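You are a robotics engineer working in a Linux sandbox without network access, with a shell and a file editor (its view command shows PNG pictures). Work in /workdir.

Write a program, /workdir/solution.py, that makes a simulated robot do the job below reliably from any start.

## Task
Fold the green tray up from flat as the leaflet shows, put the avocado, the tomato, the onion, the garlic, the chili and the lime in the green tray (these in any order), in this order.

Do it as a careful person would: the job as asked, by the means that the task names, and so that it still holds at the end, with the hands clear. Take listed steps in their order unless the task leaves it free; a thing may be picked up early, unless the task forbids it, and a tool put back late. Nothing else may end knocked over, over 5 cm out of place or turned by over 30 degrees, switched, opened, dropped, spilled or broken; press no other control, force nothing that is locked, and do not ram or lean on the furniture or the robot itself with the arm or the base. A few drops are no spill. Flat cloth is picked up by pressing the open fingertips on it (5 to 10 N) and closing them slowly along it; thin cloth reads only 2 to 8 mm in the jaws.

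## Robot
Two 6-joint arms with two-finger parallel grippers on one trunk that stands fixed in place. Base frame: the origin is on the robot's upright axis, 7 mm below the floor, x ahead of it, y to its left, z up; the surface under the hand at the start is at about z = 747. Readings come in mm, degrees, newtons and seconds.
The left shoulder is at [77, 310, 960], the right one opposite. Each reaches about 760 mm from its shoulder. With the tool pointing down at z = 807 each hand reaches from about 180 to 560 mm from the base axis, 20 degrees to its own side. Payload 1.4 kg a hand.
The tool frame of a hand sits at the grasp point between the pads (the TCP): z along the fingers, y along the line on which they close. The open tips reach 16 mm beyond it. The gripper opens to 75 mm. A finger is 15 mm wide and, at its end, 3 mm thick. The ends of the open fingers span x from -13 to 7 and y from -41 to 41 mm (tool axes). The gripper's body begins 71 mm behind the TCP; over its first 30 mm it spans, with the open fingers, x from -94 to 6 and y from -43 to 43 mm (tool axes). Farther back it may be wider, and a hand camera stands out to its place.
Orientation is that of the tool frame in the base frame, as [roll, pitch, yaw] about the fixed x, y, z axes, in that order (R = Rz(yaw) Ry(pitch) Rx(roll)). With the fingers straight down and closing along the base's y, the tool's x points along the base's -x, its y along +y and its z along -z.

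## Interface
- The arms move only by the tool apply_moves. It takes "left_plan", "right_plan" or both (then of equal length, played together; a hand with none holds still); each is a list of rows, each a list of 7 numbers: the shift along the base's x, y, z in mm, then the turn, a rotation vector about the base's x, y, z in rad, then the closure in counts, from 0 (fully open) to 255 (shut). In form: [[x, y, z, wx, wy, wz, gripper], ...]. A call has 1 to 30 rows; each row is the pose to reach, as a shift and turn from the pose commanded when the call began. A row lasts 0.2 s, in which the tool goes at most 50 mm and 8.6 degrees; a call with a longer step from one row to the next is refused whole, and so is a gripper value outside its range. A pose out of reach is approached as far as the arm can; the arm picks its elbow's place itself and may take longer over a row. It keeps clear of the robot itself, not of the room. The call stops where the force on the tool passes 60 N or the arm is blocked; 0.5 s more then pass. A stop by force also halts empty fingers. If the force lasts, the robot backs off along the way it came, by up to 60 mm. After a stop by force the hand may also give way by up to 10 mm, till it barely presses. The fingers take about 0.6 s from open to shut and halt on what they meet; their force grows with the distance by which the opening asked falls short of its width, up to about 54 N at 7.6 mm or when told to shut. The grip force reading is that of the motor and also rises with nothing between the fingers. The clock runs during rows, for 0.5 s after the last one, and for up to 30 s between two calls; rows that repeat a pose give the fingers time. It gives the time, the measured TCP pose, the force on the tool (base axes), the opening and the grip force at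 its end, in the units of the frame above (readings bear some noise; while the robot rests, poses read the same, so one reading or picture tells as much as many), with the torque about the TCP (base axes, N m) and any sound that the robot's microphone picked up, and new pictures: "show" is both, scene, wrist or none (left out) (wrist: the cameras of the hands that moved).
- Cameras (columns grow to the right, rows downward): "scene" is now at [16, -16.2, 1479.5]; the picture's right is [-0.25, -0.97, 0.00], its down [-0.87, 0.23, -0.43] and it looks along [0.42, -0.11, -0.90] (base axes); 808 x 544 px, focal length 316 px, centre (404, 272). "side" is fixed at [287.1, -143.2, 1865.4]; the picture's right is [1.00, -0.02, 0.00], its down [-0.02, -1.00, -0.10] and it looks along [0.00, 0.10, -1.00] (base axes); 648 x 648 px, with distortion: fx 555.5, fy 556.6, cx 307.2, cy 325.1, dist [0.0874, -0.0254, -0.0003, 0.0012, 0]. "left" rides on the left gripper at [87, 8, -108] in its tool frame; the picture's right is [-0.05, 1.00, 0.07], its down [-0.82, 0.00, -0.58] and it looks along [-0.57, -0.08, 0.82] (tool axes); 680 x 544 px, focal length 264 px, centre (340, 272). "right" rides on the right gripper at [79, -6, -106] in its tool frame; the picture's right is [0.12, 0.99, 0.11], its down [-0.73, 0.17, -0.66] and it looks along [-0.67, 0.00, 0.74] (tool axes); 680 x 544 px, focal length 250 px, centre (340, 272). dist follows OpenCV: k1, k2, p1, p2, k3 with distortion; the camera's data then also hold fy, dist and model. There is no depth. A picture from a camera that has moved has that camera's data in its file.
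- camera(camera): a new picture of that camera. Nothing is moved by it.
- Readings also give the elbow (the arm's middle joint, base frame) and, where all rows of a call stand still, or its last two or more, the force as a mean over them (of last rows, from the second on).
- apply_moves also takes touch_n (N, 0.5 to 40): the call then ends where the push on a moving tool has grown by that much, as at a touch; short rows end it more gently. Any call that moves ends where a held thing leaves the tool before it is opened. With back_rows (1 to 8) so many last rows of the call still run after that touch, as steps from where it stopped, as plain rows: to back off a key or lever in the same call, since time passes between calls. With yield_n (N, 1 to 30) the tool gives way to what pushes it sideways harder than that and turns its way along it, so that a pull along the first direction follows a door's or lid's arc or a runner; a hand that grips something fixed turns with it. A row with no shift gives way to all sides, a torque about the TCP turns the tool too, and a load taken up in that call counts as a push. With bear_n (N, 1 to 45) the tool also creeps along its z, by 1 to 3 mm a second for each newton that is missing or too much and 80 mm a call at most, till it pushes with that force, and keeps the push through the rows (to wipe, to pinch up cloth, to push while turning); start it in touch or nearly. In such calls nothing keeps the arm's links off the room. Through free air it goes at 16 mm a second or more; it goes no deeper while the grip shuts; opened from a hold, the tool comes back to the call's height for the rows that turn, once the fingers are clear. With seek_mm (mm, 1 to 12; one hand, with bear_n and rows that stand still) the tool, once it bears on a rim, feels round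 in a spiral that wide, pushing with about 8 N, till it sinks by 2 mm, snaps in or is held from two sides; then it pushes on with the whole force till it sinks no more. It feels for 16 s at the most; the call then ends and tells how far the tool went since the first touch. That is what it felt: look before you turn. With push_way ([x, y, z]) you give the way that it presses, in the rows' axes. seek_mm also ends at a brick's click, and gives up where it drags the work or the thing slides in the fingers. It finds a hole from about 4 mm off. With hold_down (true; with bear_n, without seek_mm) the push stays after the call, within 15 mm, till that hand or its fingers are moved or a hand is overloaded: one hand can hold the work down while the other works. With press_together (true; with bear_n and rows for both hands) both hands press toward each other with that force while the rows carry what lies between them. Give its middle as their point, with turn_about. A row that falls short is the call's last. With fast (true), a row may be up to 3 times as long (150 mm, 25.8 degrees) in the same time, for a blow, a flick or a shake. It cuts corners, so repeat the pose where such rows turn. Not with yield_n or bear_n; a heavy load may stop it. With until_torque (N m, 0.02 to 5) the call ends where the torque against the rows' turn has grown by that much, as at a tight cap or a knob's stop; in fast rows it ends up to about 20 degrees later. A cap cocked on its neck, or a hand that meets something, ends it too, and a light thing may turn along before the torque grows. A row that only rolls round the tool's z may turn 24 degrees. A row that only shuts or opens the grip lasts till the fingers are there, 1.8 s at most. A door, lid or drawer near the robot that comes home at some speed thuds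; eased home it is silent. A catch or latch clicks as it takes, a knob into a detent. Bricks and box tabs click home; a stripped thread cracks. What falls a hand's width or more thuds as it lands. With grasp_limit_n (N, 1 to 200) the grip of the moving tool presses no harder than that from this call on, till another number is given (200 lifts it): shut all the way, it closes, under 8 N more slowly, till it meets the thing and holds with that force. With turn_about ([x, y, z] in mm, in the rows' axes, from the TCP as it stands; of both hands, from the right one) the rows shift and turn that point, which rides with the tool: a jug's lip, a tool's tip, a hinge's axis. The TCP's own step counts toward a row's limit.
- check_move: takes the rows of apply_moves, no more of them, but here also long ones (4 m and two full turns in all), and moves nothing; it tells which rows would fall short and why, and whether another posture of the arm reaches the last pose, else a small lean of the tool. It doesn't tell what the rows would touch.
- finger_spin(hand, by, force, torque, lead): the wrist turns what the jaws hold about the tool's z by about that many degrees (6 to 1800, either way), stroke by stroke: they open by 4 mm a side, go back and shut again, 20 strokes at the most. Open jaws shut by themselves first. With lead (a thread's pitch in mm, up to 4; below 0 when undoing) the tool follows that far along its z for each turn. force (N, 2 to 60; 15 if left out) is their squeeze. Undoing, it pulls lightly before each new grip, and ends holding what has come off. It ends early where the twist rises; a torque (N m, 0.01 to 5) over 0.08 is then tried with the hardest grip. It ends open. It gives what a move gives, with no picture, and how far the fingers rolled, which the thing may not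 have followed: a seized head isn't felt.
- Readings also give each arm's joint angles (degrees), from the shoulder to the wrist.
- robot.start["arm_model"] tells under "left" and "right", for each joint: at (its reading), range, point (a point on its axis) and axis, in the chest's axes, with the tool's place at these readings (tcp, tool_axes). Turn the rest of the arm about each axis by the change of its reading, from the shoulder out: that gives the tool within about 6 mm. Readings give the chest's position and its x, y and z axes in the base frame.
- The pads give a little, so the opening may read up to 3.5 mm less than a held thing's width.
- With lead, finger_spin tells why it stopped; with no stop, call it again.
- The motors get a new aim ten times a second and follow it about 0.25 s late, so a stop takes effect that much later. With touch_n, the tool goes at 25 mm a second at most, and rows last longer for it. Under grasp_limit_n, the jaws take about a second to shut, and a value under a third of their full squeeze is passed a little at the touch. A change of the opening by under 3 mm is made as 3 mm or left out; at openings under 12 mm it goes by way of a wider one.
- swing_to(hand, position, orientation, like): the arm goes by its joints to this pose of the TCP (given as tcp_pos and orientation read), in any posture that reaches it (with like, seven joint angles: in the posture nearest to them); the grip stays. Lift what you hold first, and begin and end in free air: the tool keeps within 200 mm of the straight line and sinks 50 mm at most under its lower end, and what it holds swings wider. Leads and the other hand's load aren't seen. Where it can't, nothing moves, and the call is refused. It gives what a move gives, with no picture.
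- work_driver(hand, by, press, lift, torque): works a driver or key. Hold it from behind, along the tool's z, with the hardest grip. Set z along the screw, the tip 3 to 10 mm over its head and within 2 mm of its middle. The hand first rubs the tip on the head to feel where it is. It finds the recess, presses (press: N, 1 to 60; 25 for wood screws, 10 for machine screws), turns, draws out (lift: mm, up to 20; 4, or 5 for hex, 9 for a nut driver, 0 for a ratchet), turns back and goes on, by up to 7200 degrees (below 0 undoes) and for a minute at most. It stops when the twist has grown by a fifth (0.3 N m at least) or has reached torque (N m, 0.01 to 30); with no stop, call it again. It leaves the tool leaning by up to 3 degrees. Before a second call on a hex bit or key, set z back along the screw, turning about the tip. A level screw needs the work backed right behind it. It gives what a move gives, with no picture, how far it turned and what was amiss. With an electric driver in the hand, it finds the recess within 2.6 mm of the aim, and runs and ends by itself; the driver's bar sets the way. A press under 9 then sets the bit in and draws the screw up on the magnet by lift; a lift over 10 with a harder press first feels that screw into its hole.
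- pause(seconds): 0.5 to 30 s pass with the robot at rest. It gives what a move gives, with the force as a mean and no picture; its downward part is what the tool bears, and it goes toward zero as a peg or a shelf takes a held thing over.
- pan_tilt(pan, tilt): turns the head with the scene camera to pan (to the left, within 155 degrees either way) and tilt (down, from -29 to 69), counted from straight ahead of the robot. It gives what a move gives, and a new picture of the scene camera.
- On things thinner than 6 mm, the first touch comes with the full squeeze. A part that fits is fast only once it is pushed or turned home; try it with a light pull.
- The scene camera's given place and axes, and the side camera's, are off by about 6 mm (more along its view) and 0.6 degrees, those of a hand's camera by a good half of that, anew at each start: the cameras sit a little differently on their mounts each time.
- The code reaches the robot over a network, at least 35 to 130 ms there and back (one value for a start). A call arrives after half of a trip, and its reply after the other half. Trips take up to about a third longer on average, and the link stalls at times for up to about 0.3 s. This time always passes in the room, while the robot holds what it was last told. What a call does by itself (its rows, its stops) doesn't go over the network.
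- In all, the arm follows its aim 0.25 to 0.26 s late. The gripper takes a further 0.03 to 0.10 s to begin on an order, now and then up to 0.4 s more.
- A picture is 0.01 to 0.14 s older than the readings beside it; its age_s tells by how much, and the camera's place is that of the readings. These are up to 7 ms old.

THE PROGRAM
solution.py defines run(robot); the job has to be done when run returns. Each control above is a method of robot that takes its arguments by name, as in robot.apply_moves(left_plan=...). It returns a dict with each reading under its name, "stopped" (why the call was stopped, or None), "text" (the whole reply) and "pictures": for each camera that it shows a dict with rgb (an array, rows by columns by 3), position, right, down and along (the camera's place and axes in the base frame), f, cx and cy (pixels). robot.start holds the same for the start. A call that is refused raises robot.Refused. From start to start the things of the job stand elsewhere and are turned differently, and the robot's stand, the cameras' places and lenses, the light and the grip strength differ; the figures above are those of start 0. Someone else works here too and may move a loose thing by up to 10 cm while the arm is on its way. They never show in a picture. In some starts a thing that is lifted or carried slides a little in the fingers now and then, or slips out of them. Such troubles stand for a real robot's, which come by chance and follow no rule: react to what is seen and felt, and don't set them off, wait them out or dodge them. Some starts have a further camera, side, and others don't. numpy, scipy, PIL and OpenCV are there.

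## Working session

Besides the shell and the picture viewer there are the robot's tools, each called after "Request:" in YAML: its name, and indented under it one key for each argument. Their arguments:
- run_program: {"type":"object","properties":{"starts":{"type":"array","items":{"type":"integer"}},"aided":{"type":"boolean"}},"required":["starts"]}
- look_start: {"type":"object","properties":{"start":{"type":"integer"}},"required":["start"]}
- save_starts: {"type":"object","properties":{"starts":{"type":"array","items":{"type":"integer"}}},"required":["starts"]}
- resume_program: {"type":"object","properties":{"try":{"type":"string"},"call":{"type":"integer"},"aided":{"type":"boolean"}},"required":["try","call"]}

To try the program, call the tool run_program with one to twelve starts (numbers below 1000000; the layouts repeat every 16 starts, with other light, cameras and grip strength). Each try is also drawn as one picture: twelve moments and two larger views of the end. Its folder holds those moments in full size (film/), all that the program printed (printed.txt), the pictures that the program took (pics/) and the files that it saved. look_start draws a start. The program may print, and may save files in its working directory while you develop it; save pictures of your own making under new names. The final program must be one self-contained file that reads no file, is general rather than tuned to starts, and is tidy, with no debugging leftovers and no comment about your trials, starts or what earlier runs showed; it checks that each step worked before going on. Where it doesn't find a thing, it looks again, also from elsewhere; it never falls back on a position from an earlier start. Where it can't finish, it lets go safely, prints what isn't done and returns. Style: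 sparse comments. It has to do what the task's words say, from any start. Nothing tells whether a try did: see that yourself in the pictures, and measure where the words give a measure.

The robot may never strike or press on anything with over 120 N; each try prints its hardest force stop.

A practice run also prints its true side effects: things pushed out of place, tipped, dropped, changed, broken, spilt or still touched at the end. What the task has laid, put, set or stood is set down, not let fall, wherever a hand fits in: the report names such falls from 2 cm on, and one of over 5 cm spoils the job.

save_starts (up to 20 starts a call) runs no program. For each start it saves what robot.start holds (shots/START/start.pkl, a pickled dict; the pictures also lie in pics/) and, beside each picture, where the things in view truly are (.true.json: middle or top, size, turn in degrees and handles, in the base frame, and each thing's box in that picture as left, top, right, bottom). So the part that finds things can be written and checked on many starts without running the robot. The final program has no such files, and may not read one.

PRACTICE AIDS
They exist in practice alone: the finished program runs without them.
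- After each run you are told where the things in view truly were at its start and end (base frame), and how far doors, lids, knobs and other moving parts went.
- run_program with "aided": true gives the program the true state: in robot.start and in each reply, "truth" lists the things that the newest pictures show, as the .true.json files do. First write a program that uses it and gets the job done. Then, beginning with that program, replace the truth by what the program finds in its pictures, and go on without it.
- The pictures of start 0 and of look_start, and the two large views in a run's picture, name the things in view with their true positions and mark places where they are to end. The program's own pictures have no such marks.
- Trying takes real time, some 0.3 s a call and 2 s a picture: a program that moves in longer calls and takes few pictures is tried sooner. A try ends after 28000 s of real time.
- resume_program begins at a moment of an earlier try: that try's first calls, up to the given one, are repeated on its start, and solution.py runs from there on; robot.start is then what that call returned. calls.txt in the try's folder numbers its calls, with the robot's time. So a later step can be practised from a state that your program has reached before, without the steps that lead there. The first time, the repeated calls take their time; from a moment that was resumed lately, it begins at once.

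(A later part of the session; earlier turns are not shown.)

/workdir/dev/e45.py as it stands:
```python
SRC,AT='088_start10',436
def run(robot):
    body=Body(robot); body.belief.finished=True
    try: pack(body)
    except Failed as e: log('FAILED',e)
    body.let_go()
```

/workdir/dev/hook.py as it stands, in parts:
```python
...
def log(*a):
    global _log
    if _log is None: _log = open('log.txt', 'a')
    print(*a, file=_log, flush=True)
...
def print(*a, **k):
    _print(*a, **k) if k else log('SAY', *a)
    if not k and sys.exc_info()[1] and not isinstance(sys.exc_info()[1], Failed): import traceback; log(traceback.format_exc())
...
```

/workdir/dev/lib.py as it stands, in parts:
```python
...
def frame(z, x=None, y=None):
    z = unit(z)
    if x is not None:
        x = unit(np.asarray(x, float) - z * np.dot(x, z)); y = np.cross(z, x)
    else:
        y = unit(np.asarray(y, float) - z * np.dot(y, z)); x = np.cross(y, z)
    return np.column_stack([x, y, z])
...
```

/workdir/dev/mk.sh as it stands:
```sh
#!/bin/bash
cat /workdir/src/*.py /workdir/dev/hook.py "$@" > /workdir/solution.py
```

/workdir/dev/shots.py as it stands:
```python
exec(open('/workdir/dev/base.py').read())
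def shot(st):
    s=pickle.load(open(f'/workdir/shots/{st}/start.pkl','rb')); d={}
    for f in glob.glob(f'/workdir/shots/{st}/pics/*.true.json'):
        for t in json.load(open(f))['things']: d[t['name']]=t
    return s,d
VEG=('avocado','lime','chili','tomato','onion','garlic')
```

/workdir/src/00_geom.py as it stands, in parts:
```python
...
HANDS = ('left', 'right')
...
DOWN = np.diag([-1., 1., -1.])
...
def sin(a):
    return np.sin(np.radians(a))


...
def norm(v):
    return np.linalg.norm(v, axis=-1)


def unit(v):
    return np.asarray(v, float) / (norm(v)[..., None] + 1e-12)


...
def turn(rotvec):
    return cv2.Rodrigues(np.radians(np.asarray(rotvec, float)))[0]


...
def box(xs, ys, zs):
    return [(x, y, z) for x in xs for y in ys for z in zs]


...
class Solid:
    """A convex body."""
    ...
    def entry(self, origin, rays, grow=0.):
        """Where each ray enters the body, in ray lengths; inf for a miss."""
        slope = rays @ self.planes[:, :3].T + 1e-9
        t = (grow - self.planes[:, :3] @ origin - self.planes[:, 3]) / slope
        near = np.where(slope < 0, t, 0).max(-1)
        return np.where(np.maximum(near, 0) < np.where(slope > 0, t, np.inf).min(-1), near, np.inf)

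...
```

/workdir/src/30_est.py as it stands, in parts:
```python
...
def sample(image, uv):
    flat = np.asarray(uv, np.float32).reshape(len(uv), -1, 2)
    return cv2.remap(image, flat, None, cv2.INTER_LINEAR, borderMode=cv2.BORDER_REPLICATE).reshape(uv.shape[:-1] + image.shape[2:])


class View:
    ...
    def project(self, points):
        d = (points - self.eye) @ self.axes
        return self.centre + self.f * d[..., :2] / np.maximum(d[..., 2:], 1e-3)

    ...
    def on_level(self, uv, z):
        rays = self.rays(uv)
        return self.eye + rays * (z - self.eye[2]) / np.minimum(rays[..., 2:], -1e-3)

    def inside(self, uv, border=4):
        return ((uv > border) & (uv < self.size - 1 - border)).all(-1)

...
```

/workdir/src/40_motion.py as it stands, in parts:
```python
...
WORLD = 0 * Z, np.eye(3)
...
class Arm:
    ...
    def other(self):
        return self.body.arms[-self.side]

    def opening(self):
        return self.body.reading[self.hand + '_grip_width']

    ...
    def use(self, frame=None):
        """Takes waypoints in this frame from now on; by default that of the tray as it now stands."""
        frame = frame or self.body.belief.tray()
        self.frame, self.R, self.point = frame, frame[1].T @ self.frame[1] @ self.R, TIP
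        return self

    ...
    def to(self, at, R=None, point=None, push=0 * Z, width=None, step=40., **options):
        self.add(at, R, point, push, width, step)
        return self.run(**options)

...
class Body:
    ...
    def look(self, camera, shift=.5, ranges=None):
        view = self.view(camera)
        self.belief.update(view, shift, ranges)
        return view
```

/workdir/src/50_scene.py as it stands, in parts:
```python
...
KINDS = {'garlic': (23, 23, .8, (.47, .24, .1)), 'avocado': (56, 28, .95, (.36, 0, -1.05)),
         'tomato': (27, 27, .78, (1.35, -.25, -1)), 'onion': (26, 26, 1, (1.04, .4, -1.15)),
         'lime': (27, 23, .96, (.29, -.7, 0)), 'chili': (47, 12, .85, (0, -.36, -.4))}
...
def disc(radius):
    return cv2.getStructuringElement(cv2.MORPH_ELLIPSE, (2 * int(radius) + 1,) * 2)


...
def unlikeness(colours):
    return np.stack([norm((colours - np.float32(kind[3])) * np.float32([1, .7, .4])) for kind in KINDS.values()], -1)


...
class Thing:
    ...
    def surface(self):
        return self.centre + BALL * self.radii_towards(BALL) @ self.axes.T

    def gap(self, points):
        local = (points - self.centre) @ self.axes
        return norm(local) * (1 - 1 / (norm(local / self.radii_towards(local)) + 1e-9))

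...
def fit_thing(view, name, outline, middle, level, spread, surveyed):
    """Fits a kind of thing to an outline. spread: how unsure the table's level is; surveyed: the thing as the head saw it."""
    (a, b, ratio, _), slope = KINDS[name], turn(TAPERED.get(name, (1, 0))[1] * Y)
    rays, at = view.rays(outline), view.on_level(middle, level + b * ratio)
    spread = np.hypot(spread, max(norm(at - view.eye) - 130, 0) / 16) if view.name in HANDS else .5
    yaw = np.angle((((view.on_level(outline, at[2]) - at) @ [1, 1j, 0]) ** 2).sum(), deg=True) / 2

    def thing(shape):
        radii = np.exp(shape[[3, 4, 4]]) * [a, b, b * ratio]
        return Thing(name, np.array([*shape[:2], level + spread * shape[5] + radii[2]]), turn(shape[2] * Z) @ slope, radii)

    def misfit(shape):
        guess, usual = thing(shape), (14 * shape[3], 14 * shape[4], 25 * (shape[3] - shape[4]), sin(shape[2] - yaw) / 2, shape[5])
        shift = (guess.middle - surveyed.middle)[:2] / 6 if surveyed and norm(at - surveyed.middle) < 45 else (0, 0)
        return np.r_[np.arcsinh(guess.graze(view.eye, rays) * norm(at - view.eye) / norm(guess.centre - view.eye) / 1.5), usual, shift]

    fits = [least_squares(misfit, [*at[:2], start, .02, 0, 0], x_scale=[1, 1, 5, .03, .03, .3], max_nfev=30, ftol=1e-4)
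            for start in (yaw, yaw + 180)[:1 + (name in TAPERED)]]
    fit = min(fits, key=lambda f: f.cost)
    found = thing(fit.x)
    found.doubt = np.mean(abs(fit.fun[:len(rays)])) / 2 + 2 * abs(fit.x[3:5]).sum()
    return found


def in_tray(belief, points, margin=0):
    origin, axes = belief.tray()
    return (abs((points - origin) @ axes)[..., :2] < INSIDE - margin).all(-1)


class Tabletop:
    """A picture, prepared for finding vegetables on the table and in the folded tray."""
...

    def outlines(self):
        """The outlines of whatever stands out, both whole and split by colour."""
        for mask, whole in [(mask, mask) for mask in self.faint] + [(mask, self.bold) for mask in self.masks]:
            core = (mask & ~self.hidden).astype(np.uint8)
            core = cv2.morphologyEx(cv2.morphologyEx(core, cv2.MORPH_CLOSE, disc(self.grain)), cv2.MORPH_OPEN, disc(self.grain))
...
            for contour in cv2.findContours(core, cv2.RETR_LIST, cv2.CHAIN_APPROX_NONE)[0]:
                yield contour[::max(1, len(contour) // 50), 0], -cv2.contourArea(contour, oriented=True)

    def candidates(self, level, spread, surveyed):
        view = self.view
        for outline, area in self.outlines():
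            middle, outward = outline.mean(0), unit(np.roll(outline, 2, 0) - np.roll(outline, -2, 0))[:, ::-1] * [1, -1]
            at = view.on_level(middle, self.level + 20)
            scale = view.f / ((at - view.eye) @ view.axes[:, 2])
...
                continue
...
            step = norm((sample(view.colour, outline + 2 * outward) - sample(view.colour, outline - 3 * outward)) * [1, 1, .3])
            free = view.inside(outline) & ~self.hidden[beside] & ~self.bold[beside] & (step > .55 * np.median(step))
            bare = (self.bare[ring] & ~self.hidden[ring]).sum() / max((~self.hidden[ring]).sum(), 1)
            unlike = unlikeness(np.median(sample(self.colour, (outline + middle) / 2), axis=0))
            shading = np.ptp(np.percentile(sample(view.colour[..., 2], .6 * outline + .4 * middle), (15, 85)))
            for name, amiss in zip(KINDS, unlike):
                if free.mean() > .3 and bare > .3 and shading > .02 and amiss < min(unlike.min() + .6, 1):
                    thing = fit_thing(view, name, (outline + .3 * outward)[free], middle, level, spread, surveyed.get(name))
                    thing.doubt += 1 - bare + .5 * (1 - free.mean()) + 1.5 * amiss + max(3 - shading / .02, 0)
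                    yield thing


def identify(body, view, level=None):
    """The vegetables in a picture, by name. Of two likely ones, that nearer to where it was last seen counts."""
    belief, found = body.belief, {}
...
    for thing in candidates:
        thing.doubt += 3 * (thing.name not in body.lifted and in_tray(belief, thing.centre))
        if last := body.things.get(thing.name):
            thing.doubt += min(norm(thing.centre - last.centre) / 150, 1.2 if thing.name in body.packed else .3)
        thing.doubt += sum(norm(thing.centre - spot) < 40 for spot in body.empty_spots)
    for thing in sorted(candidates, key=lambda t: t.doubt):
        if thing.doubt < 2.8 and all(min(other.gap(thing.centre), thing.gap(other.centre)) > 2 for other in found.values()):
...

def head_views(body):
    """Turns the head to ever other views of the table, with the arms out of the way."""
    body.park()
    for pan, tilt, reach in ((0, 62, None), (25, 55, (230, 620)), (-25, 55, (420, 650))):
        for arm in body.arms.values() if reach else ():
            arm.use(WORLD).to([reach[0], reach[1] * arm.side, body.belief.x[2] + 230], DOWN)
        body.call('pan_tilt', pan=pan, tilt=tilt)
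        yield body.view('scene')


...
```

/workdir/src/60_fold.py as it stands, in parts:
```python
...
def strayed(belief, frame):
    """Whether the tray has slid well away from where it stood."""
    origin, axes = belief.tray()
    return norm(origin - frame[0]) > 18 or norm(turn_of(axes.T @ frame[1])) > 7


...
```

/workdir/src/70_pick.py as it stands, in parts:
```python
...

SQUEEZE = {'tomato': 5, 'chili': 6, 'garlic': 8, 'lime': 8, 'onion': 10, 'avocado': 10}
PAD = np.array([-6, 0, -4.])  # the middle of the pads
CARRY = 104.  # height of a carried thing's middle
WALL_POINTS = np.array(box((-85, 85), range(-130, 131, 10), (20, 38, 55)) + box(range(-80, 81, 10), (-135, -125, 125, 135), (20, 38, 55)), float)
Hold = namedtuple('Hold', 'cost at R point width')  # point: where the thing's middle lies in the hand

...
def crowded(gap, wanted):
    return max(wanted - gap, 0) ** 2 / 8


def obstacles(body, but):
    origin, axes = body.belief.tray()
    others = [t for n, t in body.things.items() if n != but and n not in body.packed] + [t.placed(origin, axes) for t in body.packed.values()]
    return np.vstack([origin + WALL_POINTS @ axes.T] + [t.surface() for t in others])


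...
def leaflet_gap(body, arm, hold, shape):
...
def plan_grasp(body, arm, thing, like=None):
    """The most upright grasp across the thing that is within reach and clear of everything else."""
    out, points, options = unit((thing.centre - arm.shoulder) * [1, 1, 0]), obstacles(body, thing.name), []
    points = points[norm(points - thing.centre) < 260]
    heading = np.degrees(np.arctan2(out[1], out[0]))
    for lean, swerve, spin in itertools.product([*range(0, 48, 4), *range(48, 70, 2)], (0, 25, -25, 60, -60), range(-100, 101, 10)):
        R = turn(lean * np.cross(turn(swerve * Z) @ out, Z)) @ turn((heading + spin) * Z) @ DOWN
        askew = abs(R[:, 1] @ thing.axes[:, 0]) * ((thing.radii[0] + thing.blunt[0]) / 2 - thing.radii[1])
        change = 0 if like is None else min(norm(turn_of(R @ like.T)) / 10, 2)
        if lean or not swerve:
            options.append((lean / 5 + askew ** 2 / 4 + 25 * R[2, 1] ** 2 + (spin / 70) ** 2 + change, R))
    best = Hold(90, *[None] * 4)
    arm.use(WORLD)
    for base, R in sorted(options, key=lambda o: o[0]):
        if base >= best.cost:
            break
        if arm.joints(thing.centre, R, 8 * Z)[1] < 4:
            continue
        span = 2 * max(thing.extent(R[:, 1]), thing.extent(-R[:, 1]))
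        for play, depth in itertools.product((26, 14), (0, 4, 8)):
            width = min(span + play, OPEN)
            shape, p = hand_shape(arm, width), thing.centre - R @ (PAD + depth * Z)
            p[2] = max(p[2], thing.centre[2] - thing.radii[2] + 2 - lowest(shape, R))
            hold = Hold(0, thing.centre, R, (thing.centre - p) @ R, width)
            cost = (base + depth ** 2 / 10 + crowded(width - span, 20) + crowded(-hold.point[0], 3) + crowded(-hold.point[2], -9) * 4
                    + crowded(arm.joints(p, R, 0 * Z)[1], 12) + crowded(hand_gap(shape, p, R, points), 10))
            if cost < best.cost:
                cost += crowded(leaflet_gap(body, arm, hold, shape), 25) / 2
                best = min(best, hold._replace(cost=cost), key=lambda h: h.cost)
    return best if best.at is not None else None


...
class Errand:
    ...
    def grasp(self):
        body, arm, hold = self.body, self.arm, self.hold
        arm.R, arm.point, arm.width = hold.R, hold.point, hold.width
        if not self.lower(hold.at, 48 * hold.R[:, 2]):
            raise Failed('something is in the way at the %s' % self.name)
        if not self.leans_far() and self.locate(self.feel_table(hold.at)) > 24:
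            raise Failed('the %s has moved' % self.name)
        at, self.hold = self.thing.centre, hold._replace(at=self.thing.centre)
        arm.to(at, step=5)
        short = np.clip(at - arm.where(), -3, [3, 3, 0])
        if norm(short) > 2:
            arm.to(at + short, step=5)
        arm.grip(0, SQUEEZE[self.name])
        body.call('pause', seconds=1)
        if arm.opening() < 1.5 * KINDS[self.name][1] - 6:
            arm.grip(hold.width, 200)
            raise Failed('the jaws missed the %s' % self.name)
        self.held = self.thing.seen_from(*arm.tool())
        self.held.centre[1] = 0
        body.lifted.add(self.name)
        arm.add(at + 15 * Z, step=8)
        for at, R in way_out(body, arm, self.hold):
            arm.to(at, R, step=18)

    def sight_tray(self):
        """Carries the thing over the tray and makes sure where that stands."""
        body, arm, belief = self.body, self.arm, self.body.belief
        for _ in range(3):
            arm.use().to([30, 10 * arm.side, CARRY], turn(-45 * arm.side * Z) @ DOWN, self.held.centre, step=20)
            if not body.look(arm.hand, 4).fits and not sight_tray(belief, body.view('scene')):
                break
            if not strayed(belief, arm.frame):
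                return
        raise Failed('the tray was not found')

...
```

View /workdir/view/a.png

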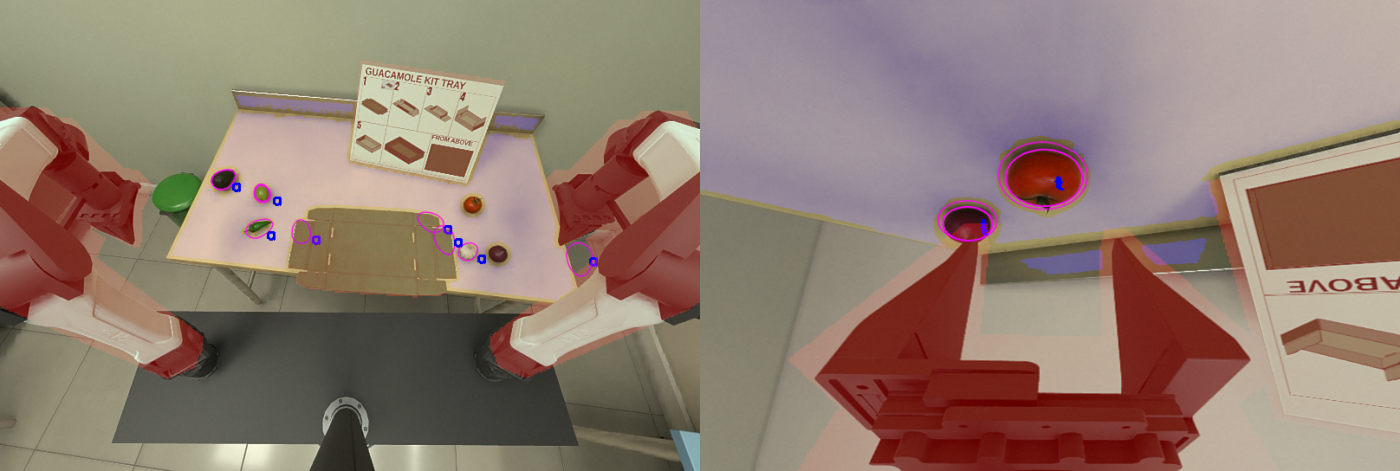

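```bash
cd /workdir && python3 - <<'EOF'
p='/workdir/src/50_scene.py'; s=open(p).read()
a=s.index("    def outlines(self):"); b=s.index("def head_views(body):")
s=s[:a]+'''    def outlines(self):
        """The outlines of whatever stands out, both whole and split by colour, with their areas and possible kinds."""
        for mask, whole, kinds in [(m, m, ['garlic']) for m in self.faint] + [(m, self.bold, KINDS) for m in self.masks]:
            core = (mask & ~self.hidden).astype(np.uint8)
            core = cv2.morphologyEx(cv2.morphologyEx(core, cv2.MORPH_CLOSE, disc(self.grain)), cv2.MORPH_OPEN, disc(self.grain))
            core |= cv2.dilate(core, disc(2)) & whole & ~self.hidden
            for contour in cv2.findContours(core, cv2.RETR_LIST, cv2.CHAIN_APPROX_NONE)[0]:
                if (area := -cv2.contourArea(contour, oriented=True)) > 15:
                    yield contour[::max(1, len(contour) // 50), 0], area, kinds

    def candidates(self, level, spread, surveyed):
        view = self.view
        for outline, area, kinds in self.outlines():
            middle, outward = outline.mean(0), unit(np.roll(outline, 2, 0) - np.roll(outline, -2, 0))[:, ::-1] * [1, -1]
            at = view.on_level(middle, self.level + 20)
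            scale = view.f / ((at - view.eye) @ view.axes[:, 2])
            if not (0 < scale < 4 and 200 < area / scale ** 2 < 12000 and 175 < at[0] < 950 and abs(at[1]) < 700):
                continue
            beside, ring = (tuple(np.clip(outline + r * outward + .5, 0, view.size - 1).astype(int).T[::-1]) for r in (2.5, 4 + 12 * scale))
            step = norm((sample(view.colour, outline + 2 * outward) - sample(view.colour, outline - 3 * outward)) * [1, 1, .3])
            sharp = view.inside(outline) & ~self.hidden[beside] & ~self.bold[beside] & (step > .55 * np.median(step))
            bare = (self.bare[ring] & ~self.hidden[ring]).sum() / max((~self.hidden[ring]).sum(), 1)
            unlike = unlikeness(np.median(sample(self.colour, (outline + middle) / 2), axis=0))
            shading = np.ptp(np.percentile(sample(view.colour[..., 2], .6 * outline + .4 * middle), (15, 85)))
            for name, amiss in zip(kinds, unlike):
                if sharp.mean() > .3 and bare > .3 and shading > .02 and amiss < min(unlike.min() + .6, 1):
                    thing = fit_thing(view, name, (outline + .3 * outward)[sharp], middle, level, spread, surveyed.get(name))
                    filled = area / cv2.contourArea(cv2.convexHull(view.project(thing.surface()).astype(np.float32)))
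                    thing.doubt += 1 - bare + .5 * (1 - sharp.mean()) + 1.5 * amiss + max(3 - shading / .02, 0) + max(1.5 - 2.5 * filled, 0)
                    yield thing


def identify(body, view, level=None):
    """The vegetables in a picture, by name. Of two likely ones, that nearer to where it was last seen counts."""
    belief, found = body.belief, {}
    candidates = list(Tabletop(view, belief, body.leaflet).candidates(level or belief.x[2], 1 if level else 4, body.surveyed))
    for thing in candidates:
        thing.doubt += 3 * (thing.name not in body.lifted and in_tray(belief, thing.centre))
        if last := body.things.get(thing.name):
            away = norm(thing.middle - last.middle)
            thing.doubt += min(away / 150, 1.2 if thing.name in body.packed else .3) + 3 * (view.name in HANDS and away > 150)
        thing.doubt += sum(norm(thing.centre - spot) < 40 for spot in body.empty_spots)
    for thing in sorted(candidates, key=lambda t: t.doubt):
        if thing.doubt < 2.8 and all(min(other.gap(thing.centre), thing.gap(other.centre)) > 2 for other in found.values()):
            found.setdefault(thing.name, thing)
    return found


'''+s[b:]
s=s.replace("radii = np.exp(shape[[3, 4, 4]]) * [a, b, b * ratio]","radii = np.exp(shape[[3, 4, 4]] + shape[6] * Z) * [a, b, b * ratio]")
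s=s.replace("""        guess, usual = thing(shape), (14 * shape[3], 14 * shape[4], 25 * (shape[3] - shape[4]), sin(shape[2] - yaw) / 2, shape[5])
""","""        guess, usual = thing(shape), (*shape[3:] * [14, 14, 1, 20], 25 * (shape[3] - shape[4]), sin(shape[2] - yaw) / 2)
""")
s=s.replace("[*at[:2], start, .02, 0, 0], x_scale=[1, 1, 5, .03, .03, .3]","[*at[:2], start, .02, 0, 0, 0], x_scale=[1, 1, 5, .03, .03, .3, .03]")
open(p,'w').write(s)
EOF
python3 dev/ts2.py 'range(32)'; python3 dev/hv.py w '090_*'
```

```text
garlic 26 [3.9 2.4] doubt 0.5/1.0 t4.3 margins [0.8 1.1 1.2 1.3 1.4 1.5]
avocado 24 [3.5 3.6] doubt 0.8/1.3 t4.3 margins [1.3 1.3 1.4 1.5 1.6 1.6]
tomato 18 [3.1 1.3] doubt 1.0/1.6 t4.3 margins [2.4 2.4 2.7 2.7 2.8 2.8]
onion 22 [3.8 1.4] doubt 0.8/1.5 t4.3 margins [1.4 1.7 1.8 1.8 1.9 2.1]
lime 24 [3.1 2.6] doubt 0.6/0.9 t4.3 margins [1.8 1.8 1.9 2.3 2.4 2.4]
chili 26 [4.9 3.8] doubt 0.9/1.4 t4.3 margins [1.  1.1 1.1 1.1 1.2 1.3]
[]
avocado 36 rms [5.7 4.5] doubt 0.8/1.3 dbg 0.000 0.000 size 0.975 0.029
lime 24 rms [3.7 3.7] doubt 0.6/0.9 dbg 0.000 0.000 size 1.020 0.020
chili 34 rms [7.5 4.4] doubt 1.4/2.8 dbg 0.000 0.000 size 0.916 0.041
tomato 27 rms [10.2  4.2] doubt 1.0/1.7 dbg 0.000 0.000 size 1.005 0.037
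onion 25 rms [8.7 2.8] doubt 0.9/1.4 dbg 0.000 0.000 size 0.957 0.023
garlic 25 rms [6.6 5.5] doubt 0.5/0.9 dbg 0.000 0.000 size 0.956 0.015
s12:415 o -; s6:387 c -; s6:514 c -; s6:530 c -; s6:546 c -; s6:566 c -; s6:582 c -; s6:598 c -; s7:568 a -;
```

```bash
cd /workdir && python3 - <<'EOF'
import re,glob
for f in sorted(glob.glob('runs/090_*/log.txt')):
    mv=[l.split() for l in open(f.replace('log','moves'))]; out=[]
    for l in open(f):
        if ' pick ' in l:
            n=int(l.split()[0][1:]); w=[re.search(r'w([\d.]+) g(\d+)',' '.join(m)).groups() for m in mv if n-5<=int(m[0][1:])<=n+5]
            w=[x for x in w if int(x[1])>2]; 
            out.append(l.split()[2][0]+'(%s) '%l.split()[4][:-2]+' '.join(x[0] for x in w[:1]+w[1:3]+w[-1:]))
    print(f[9:-8],' | '.join(out))
EOF
```

```text
start1 c(27) 25.3 25.3 25.3 25.3 | t(55) 51.3 51.3 51.3 51.3 | l(44) 41.6 41.6 41.6 41.6 | a(57) 52.2 52.4 52.4 52.4 | o(49) 48.3 48.3 48.3 48.3
start12 t(52) 46.2 46.2 46.2 46.6 | o(52) 49.8 49.8 49.8 49.8 | a(52) 49.4 49.4 49.4 49.4 | l(45) 44.2 44.2 44.2 44.2 | g(48) 47.7 47.7 47.7 47.7 | c(25) 15.2 15.2 15.2 15.0
start3 a(57) 53.6 53.6 53.6 53.6 | t(54) 49.6 49.6 49.6 49.3 | l(44) 41.5 41.5 41.5 41.5 | o(56) 53.6 53.6 53.6 53.6 | g(48) 47.8 47.6 47.6 47.6 | c(25) 17.4 17.4 17.4 17.1
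start4 a(56) 54.2 54.2 54.2 54.0 | c(28) 19.2 19.2 19.2 19.0 | l(47) 45.0 45.0 45.0 44.8 | t(52) 49.5 49.5 49.5 49.5 | g(48) 46.2 46.2 46.2 46.0 | o(52) 50.0 50.0 50.0 49.5
start5 a(59) 56.3 56.3 56.3 55.9 | c(27) 25.2 25.2 25.2 25.2 | g(48) 46.7 46.7 46.7 46.7 | l(43) 40.8 40.8 40.8 40.6 | t(58) 52.6 52.9 52.9 52.8
start6 a(57) 53.3 53.3 53.3 53.3 | l(45) 43.2 43.0 43.0 43.0 | o(51) 48.5 48.5 48.5 48.5 | g(48) 49.0 49.0 49.0 49.0 | t(50) 44.9 44.6 44.6 44.6 | c(27) 15.6 15.6 15.6 15.6
start7 c(28) 26.2 26.2 26.2 26.2 | o(53) 50.1 50.1 50.1 49.8 | t(56) 53.8 53.8 53.8 53.5 | l(46) 44.0 44.0 44.0 43.7 | a(59) 55.4 55.3 55.3 55.2 | g(48) 46.1 46.1 46.1 45.9 | a(59) 54.0 0.0 0.0 0.0 | a(59) 52.4 0.0 0.0 0.0 | a(59) 53.3 53.3 0.0 0.0 | a(59) 55.7 55.7 55.7 55.6
start8 l(43) 40.7 40.7 40.7 40.7 | c(28) 20.5 20.5 20.5 20.2 | t(55) 52.4 52.4 52.4 52.4 | o(49) 46.6 46.6 46.6 46.6 | g(48) 47.3 47.3 47.3 47.3 | a(60) 45.1 45.1 45.1 0.0
```

```bash
cd /workdir && python3 - <<'EOF'
p='/workdir/src/70_pick.py'; s=open(p).read()
s=s.replace("""Hold = namedtuple(""","""DECK = Solid(box((-200, 180), (-440, 440), (700, 826)))  # the plate that carries the arms
DECK_POINTS = np.array(box((90, 120, 150, 180), range(-440, 441, 12), [826]), float)
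Hold = namedtuple(""")
s=s.replace("return np.vstack([origin + WALL_POINTS @ axes.T] + [t.surface() for t in others])","return np.vstack([DECK_POINTS, origin + WALL_POINTS @ axes.T] + [t.surface() for t in others])")
s=s.replace("""    for lean, swerve, spin in itertools.product([*range(0, 48, 4), *range(48, 70, 2)], (0, 25, -25, 60, -60), range(-100, 101, 10)):
""","""    leans = [(0, 0), *itertools.product([*range(4, 48, 4), *range(48, 70, 2)], (0, 25, -25, 60, -60)),
             *itertools.product(range(8, 29, 4), (130, 180, -130))]
    for (lean, swerve), spin in itertools.product(leans, range(-100, 101, 10)):
""")
s=s.replace("""        if lean or not swerve:
            options.append((lean / 5""","""        options.append((lean / 5""")
s=s.replace("""                cost += crowded(leaflet_gap(body, arm, hold, shape), 25) / 2
""","""                eye = p + R @ arm.lens
                cost += crowded(leaflet_gap(body, arm, hold, shape), 25) / 2 + 40 * np.mean(DECK.entry(eye, thing.surface() - eye, 5) < 1)
""")
s=s.replace('"""The most upright grasp across the thing that is within reach and clear of everything else."""','"""The most upright grasp across the thing that is within reach, clear of all else and leaves the thing in view."""')
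s=s.replace("if arm.opening() < 1.5 * KINDS[self.name][1] - 6:","if arm.opening() < 2 * self.thing.radii[1] - 11:")
s=s.replace("""            arm.use().to([30, 10 * arm.side, CARRY], turn(-45 * arm.side * Z) @ DOWN, self.held.centre, step=20)
            if not body.look(arm.hand, 4).fits and not sight_tray(belief, body.view('scene')):
                break
            if not strayed(belief, arm.frame):
                return
""","""            frame = arm.use().frame
            arm.to([30, 10 * arm.side, CARRY], turn(-45 * arm.side * Z) @ DOWN, self.held.centre, step=20)
            if not body.look(arm.hand, 4).fits:
                aside = np.array([380, frame[0][1] + 330 * arm.side, frame[0][2] + CARRY])
                arm.use(WORLD).to(aside, DOWN, self.held.centre, step=20)
                if not sight_tray(belief, body.view('scene')):
                    break
            if not strayed(belief, frame):
                return
""")
s=s.replace("'avocado': 10}","'avocado': 14}")
open(p,'w').write(s)
EOF
sed -i "1s/.*/SRC,AT='090_start5',428/" dev/e45.py; dev/mk.sh dev/e45.py; grep -n survey runs/090_start6/log.txt | tail -12 | cut -c1-110; grep survey runs/090_start12/log.txt | tail -8| cut -c1-110;  grep survey runs/090_start8/log.txt | tail -4| cut -c1-110; grep survey runs/090_start7/log.txt | tail -8| cut -c1-110
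```

```text
82:#391 survey T [397,17,734,2]  A[2,0]1.0 c[-3,2]1.7 g[1,-3]0.7 l[0,3]1.6 o[-4,0]1.0 t[2,-3]0.5
91:#418 survey T [394,18,734,2]  A[5,-2]1.4 c[-4,2]1.4 g[0,-1]0.7 L[2,1]1.1 o[-4,1]1.0 t[2,-2]0.5
100:#446 survey T [394,19,734,2]  A[4,0]1.1 c[-3,2]1.3 g[-1,-1]0.7 L[2,1]1.0 O[-3,1]1.2 t[2,-3]0.5
110:#475 survey T [394,18,734,2]  A[4,-1]1.1 c[-4,2]1.4 G[-1,0]0.8 L[2,1]1.0 O[-3,1]1.5 t[2,-3]0.4
119:#502 survey T [394,19,734,2]  A[5,-1]1.3 c[-4,2]1.4 G[0,0]0.8 L[2,2]1.0 O[-2,1]1.4 T[1,1]1.0
130:#518 survey T [396,18,734,2]  A[5,0]1.2 c[-4,2]1.6 G[0,0]0.7 L[2,2]1.1 O[-3,1]1.4 T[0,0]1.0
141:#534 survey T [396,18,734,2]  A[4,-2]1.2 c[-5,2]1.7 G[0,0]0.8 L[2,2]1.1 O[-3,1]1.3 T[0,0]1.0
152:#550 survey T [397,18,734,2]  A[6,-2]1.4 c[-4,1]1.7 G[0,0]0.8 L[2,2]1.1 O[-3,1]1.4 T[0,0]1.0
154:#554 survey T [397,18,734,2]  A[4,-1]1.3 c[-5,1]1.4 G[0,0]0.7 L[2,2]1.0 O[-3,1]1.4 T[0,0]1.0
165:#570 survey T [398,18,734,2]  A[3,-1]1.3 c[-4,1]1.7 G[0,0]0.8 L[2,1]1.1 O[-3,1]1.4 T[0,0]1.0
176:#586 survey T [398,17,734,2]  A[3,0]1.2 c[-5,1]1.7 G[0,0]0.8 L[3,2]1.0 O[-3,1]1.5 T[0,0]1.0
190:#615 survey T [395,17,734,2]  A[5,1]1.2 C[2,1]1.3 G[0,0]0.9 L[2,2]1.1 O[-3,1]1.3 T[1,0]1.0
#155 survey T [386,-29,742,-3]  a[-3,-1]1.3 c[10,2]1.2 g[-1,-4]1.2 l[1,0]0.5 o[-8,3]0.8 t[1,-5]1.1
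#377 survey T [384,-30,740,-4]  a[-3,0]1.3 c[9,1]1.2 g[-1,-3]1.2 l[1,0]0.6 o[-8,4]0.7 t[0,-4]1.1
#403 survey T [384,-30,740,-4]  a[-3,0]1.3 c[9,1]1.2 g[-2,-3]1.2 l[1,0]0.5 o[-8,3]0.7 T[-1,0]1.4
#432 survey T [384,-30,740,-4]  a[-3,0]1.3 c[8,3]1.2 g[-2,-4]1.5 l[1,0]0.6 O[-2,0]1.1 T[-1,0]1.4
#460 survey T [384,-30,740,-4]  A[-3,5]1.6 c[8,3]1.3 g[-2,-3]1.2 l[1,0]0.5 O[-2,0]1.0 T[-1,0]1.4
#486 survey T [384,-30,740,-4]  A[-2,4]1.8 c[8,3]1.1 g[-1,-3]1.2 L[2,1]0.8 O[-2,1]1.0 T[-1,0]1.5
#513 survey T [384,-30,740,-4]  A[-2,4]1.7 c[8,3]1.2 G[1,2]0.8 L[2,1]0.7 O[-1,1]0.9 T[0,0]1.4
#541 survey T [380,-31,740,-3]  A[-1,5]1.8 C[-5,-5]0.0 G[1,2]0.7 L[3,1]0.9 O[-1,0]0.8 T[0,-1]1.4
#384 survey T [379,43,750,0]  a[4,-5]1.0 C[1,1]1.0 g[-5,1]0.5 L[1,0]0.6 o[-4,-2]1.2 T[-1,-1]1.3
#412 survey T [380,44,750,0]  a[5,-4]1.3 C[1,0]1.1 g[-5,1]0.5 L[0,0]0.6 O[-3,-1]0.9 T[0,-1]1.3
#438 survey T [379,44,750,0]  a[5,-4]1.1 C[1,0]1.0 G[1,1]0.6 L[0,1]0.6 O[-3,-1]0.9 T[-1,0]1.2
#461 survey T [379,43,750,0]  A[5,3]1.6 C[-4,3]1.6 G[0,2]0.8 L[0,1]0.6 O[-2,1]1.0 T[-1,-1]1.3
#438 survey T [390,-54,743,-2]  a[-2,0]1.2 C[-1,-4]1.5 g[-4,-2]0.4 L[1,1]0.8 O[-4,1]1.4 T[0,-2]1.6
#466 survey T [373,-172,743,-7]  a[8,2]1.3 C[0,-3]2.3 g[-1,-3]0.6 L[5,1]1.5 O[-2,1]1.9 T[1,-2]2.5
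#492 survey T [370,-167,743,-7]  a[8,3]1.1 C[0,-3]1.5 G[0,0]0.6 L[5,0]0.8 O[-2,1]1.3 T[1,-2]1.7
#511 survey T [371,-168,743,-7]  a[7,3]1.3 C[0,-3]1.5 G[0,0]0.6 L[5,0]0.7 O[-2,1]1.3 T[1,-2]1.7
#532 survey T [372,-169,743,-7]  a[6,2]1.2 C[-1,-3]1.6 G[-1,1]0.6 L[4,1]0.7 O[-3,1]1.2 T[1,-2]1.7
#554 survey T [367,-167,743,-7]  a[3,2]1.3 C[0,-3]1.6 G[0,0]0.6 L[0,1]1.0 O[-1,1]1.2 T[1,-2]1.7
#557 survey T [373,-169,743,-7]  a[4,3]1.1 C[-1,-3]1.6 G[-1,1]0.6 L[4,1]0.7 O[-3,1]1.3 T[1,-2]1.8
#585 survey T [368,-166,743,-7]  A[5,-2]1.2 C[-2,-3]1.6 G[-1,1]0.5 L[4,1]0.8 O[-3,2]1.2 T[0,-2]1.7
```

Request:
resume_program:
  try: "090_start5"
  call: 428
  aided: true

```text
start 5: the program ran to its end; ended at 874 s after 68 calls; force stops 0; side effects: none; picture: runs/091_start5/film.png
truly, at the start (base frame, mm): green tray middle [444.0, 46.0, 738.0], turned 75.0 degrees; avocado middle [274.0, 443.0, 765.0], turned 54.0 degrees; green tray inside top [440.0, 47.0, 740.0], turned 75.0 degrees; tomato middle [691.0, -188.0, 757.0], turned -44.0 degrees; onion middle [778.0, -310.0, 765.0], turned 145.0 degrees; garlic middle [543.0, -276.0, 759.0], turned -124.0 degrees; chili middle [344.0, 343.0, 748.0], turned -121.0 degrees; lime middle [560.0, 506.0, 758.0], turned 15.0 degrees; green tray right back ear middle [379.0, 237.0, 738.0], turned to 0.0 degrees (shut 90.0, open 0.0); green tray back wall middle [334.0, 74.0, 738.0], turned to 0.0 degrees (shut 90.0, open 0.0); green tray right outer wall middle [484.0, 200.0, 738.0], turned to 0.0 degrees (shut 90.0, open 0.0); green tray right wall top middle [492.0, 229.0, 738.0], turned to 0.0 degrees (shut 90.0, open 0.0); green tray right inner wall middle [499.0, 258.0, 738.0], turned to 0.0 degrees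 (shut 90.0, open 0.0); green tray right front ear middle [595.0, 181.0, 738.0], turned to 0.0 degrees (shut 90.0, open 0.0); green tray left inner wall middle [389.0, -167.0, 738.0], turned to 0.0 degrees (shut 90.0, open 0.0); green tray front wall middle [553.0, 17.0, 738.0], turned to 0.0 degrees (shut 90.0, open 0.0)
truly, at the end (base frame, mm): green tray middle [379.0, 50.0, 738.0], turned 91.0 degrees; avocado middle [350.0, 113.0, 768.0], turned -31.0 degrees; green tray inside top [375.0, 50.0, 740.0], turned 91.0 degrees; tomato middle [408.0, -32.0, 760.0], turned 35.0 degrees; onion middle [327.0, 44.0, 769.0], turned 144.0 degrees; garlic middle [319.0, -20.0, 762.0], turned -127.0 degrees; chili middle [420.0, 138.0, 751.0], turned 62.0 degrees; lime middle [413.0, 68.0, 761.0], turned -9.0 degrees; green tray right wall top middle [378.0, 180.0, 792.0], turned to 88.8 degrees (shut 90.0, open 0.0); green tray right back ear middle [331.0, 180.0, 764.0], turned to 89.7 degrees (shut 90.0, open 0.0); green tray right outer wall middle [378.0, 184.0, 765.0], turned to 89.5 degrees (shut 90.0, open 0.0); green tray right inner wall middle [378.0, 176.0, 766.0], turned to 90.4 degrees (shut 90.0, open 0.0); green tray right front ear middle [426.0, 181.0, 764.0], turned to 89.7 degrees (shut 90.0, open 0.0); green tray left wall top middle [381.0, -80.0, 791.0], turned to 91.1 degrees (shut 90.0, open 0.0); green tray left back ear middle [333.0, -81.0, 764.0], turned to 89.7 degrees (shut 90.0, open 0.0); green tray left outer wall middle [381.0, -83.0, 765.0], turned to 89.5 degrees (shut 90.0, open 0.0)
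truly, parts that move: green tray right back ear turns from 90 (shut) to 0 (open) degrees: 0 at the start, -13 to 154.5 on the way, 89.7 at the end; green tray back wall turns from 90 (shut) to 0 (open) degrees: 0 at the start, 0 to 140.9 on the way, 89.4 at the end; green tray right outer wall turns from 90 (shut) to 0 (open) degrees: 0 at the start, 0 to 91.1 on the way, 89.5 at the end; green tray right wall top turns from 90 (shut) to 0 (open) degrees: 0 at the start, 0 to 98.2 on the way, 88.8 at the end; green tray right inner wall turns from 90 (shut) to 0 (open) degrees: 0 at the start, 0 to 110.8 on the way, 90.4 at the end; green tray right front ear turns from 90 (shut) to 0 (open) degrees: 0 at the start, -20.8 to 153.7 on the way, 89.7 at the end; green tray left inner wall turns from 90 (shut) to 0 (open) degrees: 0 at the start, 0 to 110.8 on the way, 88.1 at the end; green tray front wall turns from 90 (shut) to 0 (open) degrees: 0 at the start, 0 to 143.7 on the way, 89.4 at the end
```

```bash
cd /workdir && grep -v "~lower\|~sight" runs/091_start5/log.txt | cut -c1-100; dev/mk.sh
```

```text
#430 survey T [378,48,743,1]  A[-1,2]1.1 C[-4,-6]1.2 G[-2,0]0.6 L[0,0]0.7 o[1,-1]0.8 t[0,0]1.3
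#433 ~sees [-9,0] [58,58] z-4 in[19,-3,93] 1.8
#435 ~sees [56,-105] [54,56] z8 in[-61,-108,77] 1.6
#438 ~sees [-7,0] [56,57] z-1 in[101,61,26] 2.3
#440 ~sees [-9,3] [58,59] z-3 in[10,3,94] 1.7
#442 ~sees [-9,2] [57,58] z-3 in[-5,-2,55] 1.8
#445 ~felt 4 F[0,-1,8]
#445 ~sees [-15,1] [56,56] z1 in[3,-2,-5] 1.7
#451 pick tomato w54.3 58.0 [-3,0,-2]
#463 survey T [376,48,743,1]  A[-1,2]1.1 C[-4,-6]1.1 G[-2,0]0.6 L[0,0]0.7 o[0,-1]0.8 T[-3,-1]1.2
#466 ~sees [-6,4] [53,53] z-7 in[48,23,108] 1.2
#470 ~felt 5 F[0,-1,9]
#473 ~sees [-9,4] [52,52] z-2 in[44,7,108] 1.2
#474 ~sees [-9,4] [52,52] z-2 in[4,2,64] 1.1
#482 pick onion w50.4 55.0 [2,0,4]
#494 survey T [374,47,743,1]  A[-1,2]1.1 C[-3,-6]1.2 G[-1,0]0.9 L[1,0]0.6 O[-4,-3]1.3 T[-2,-1]1.1
```

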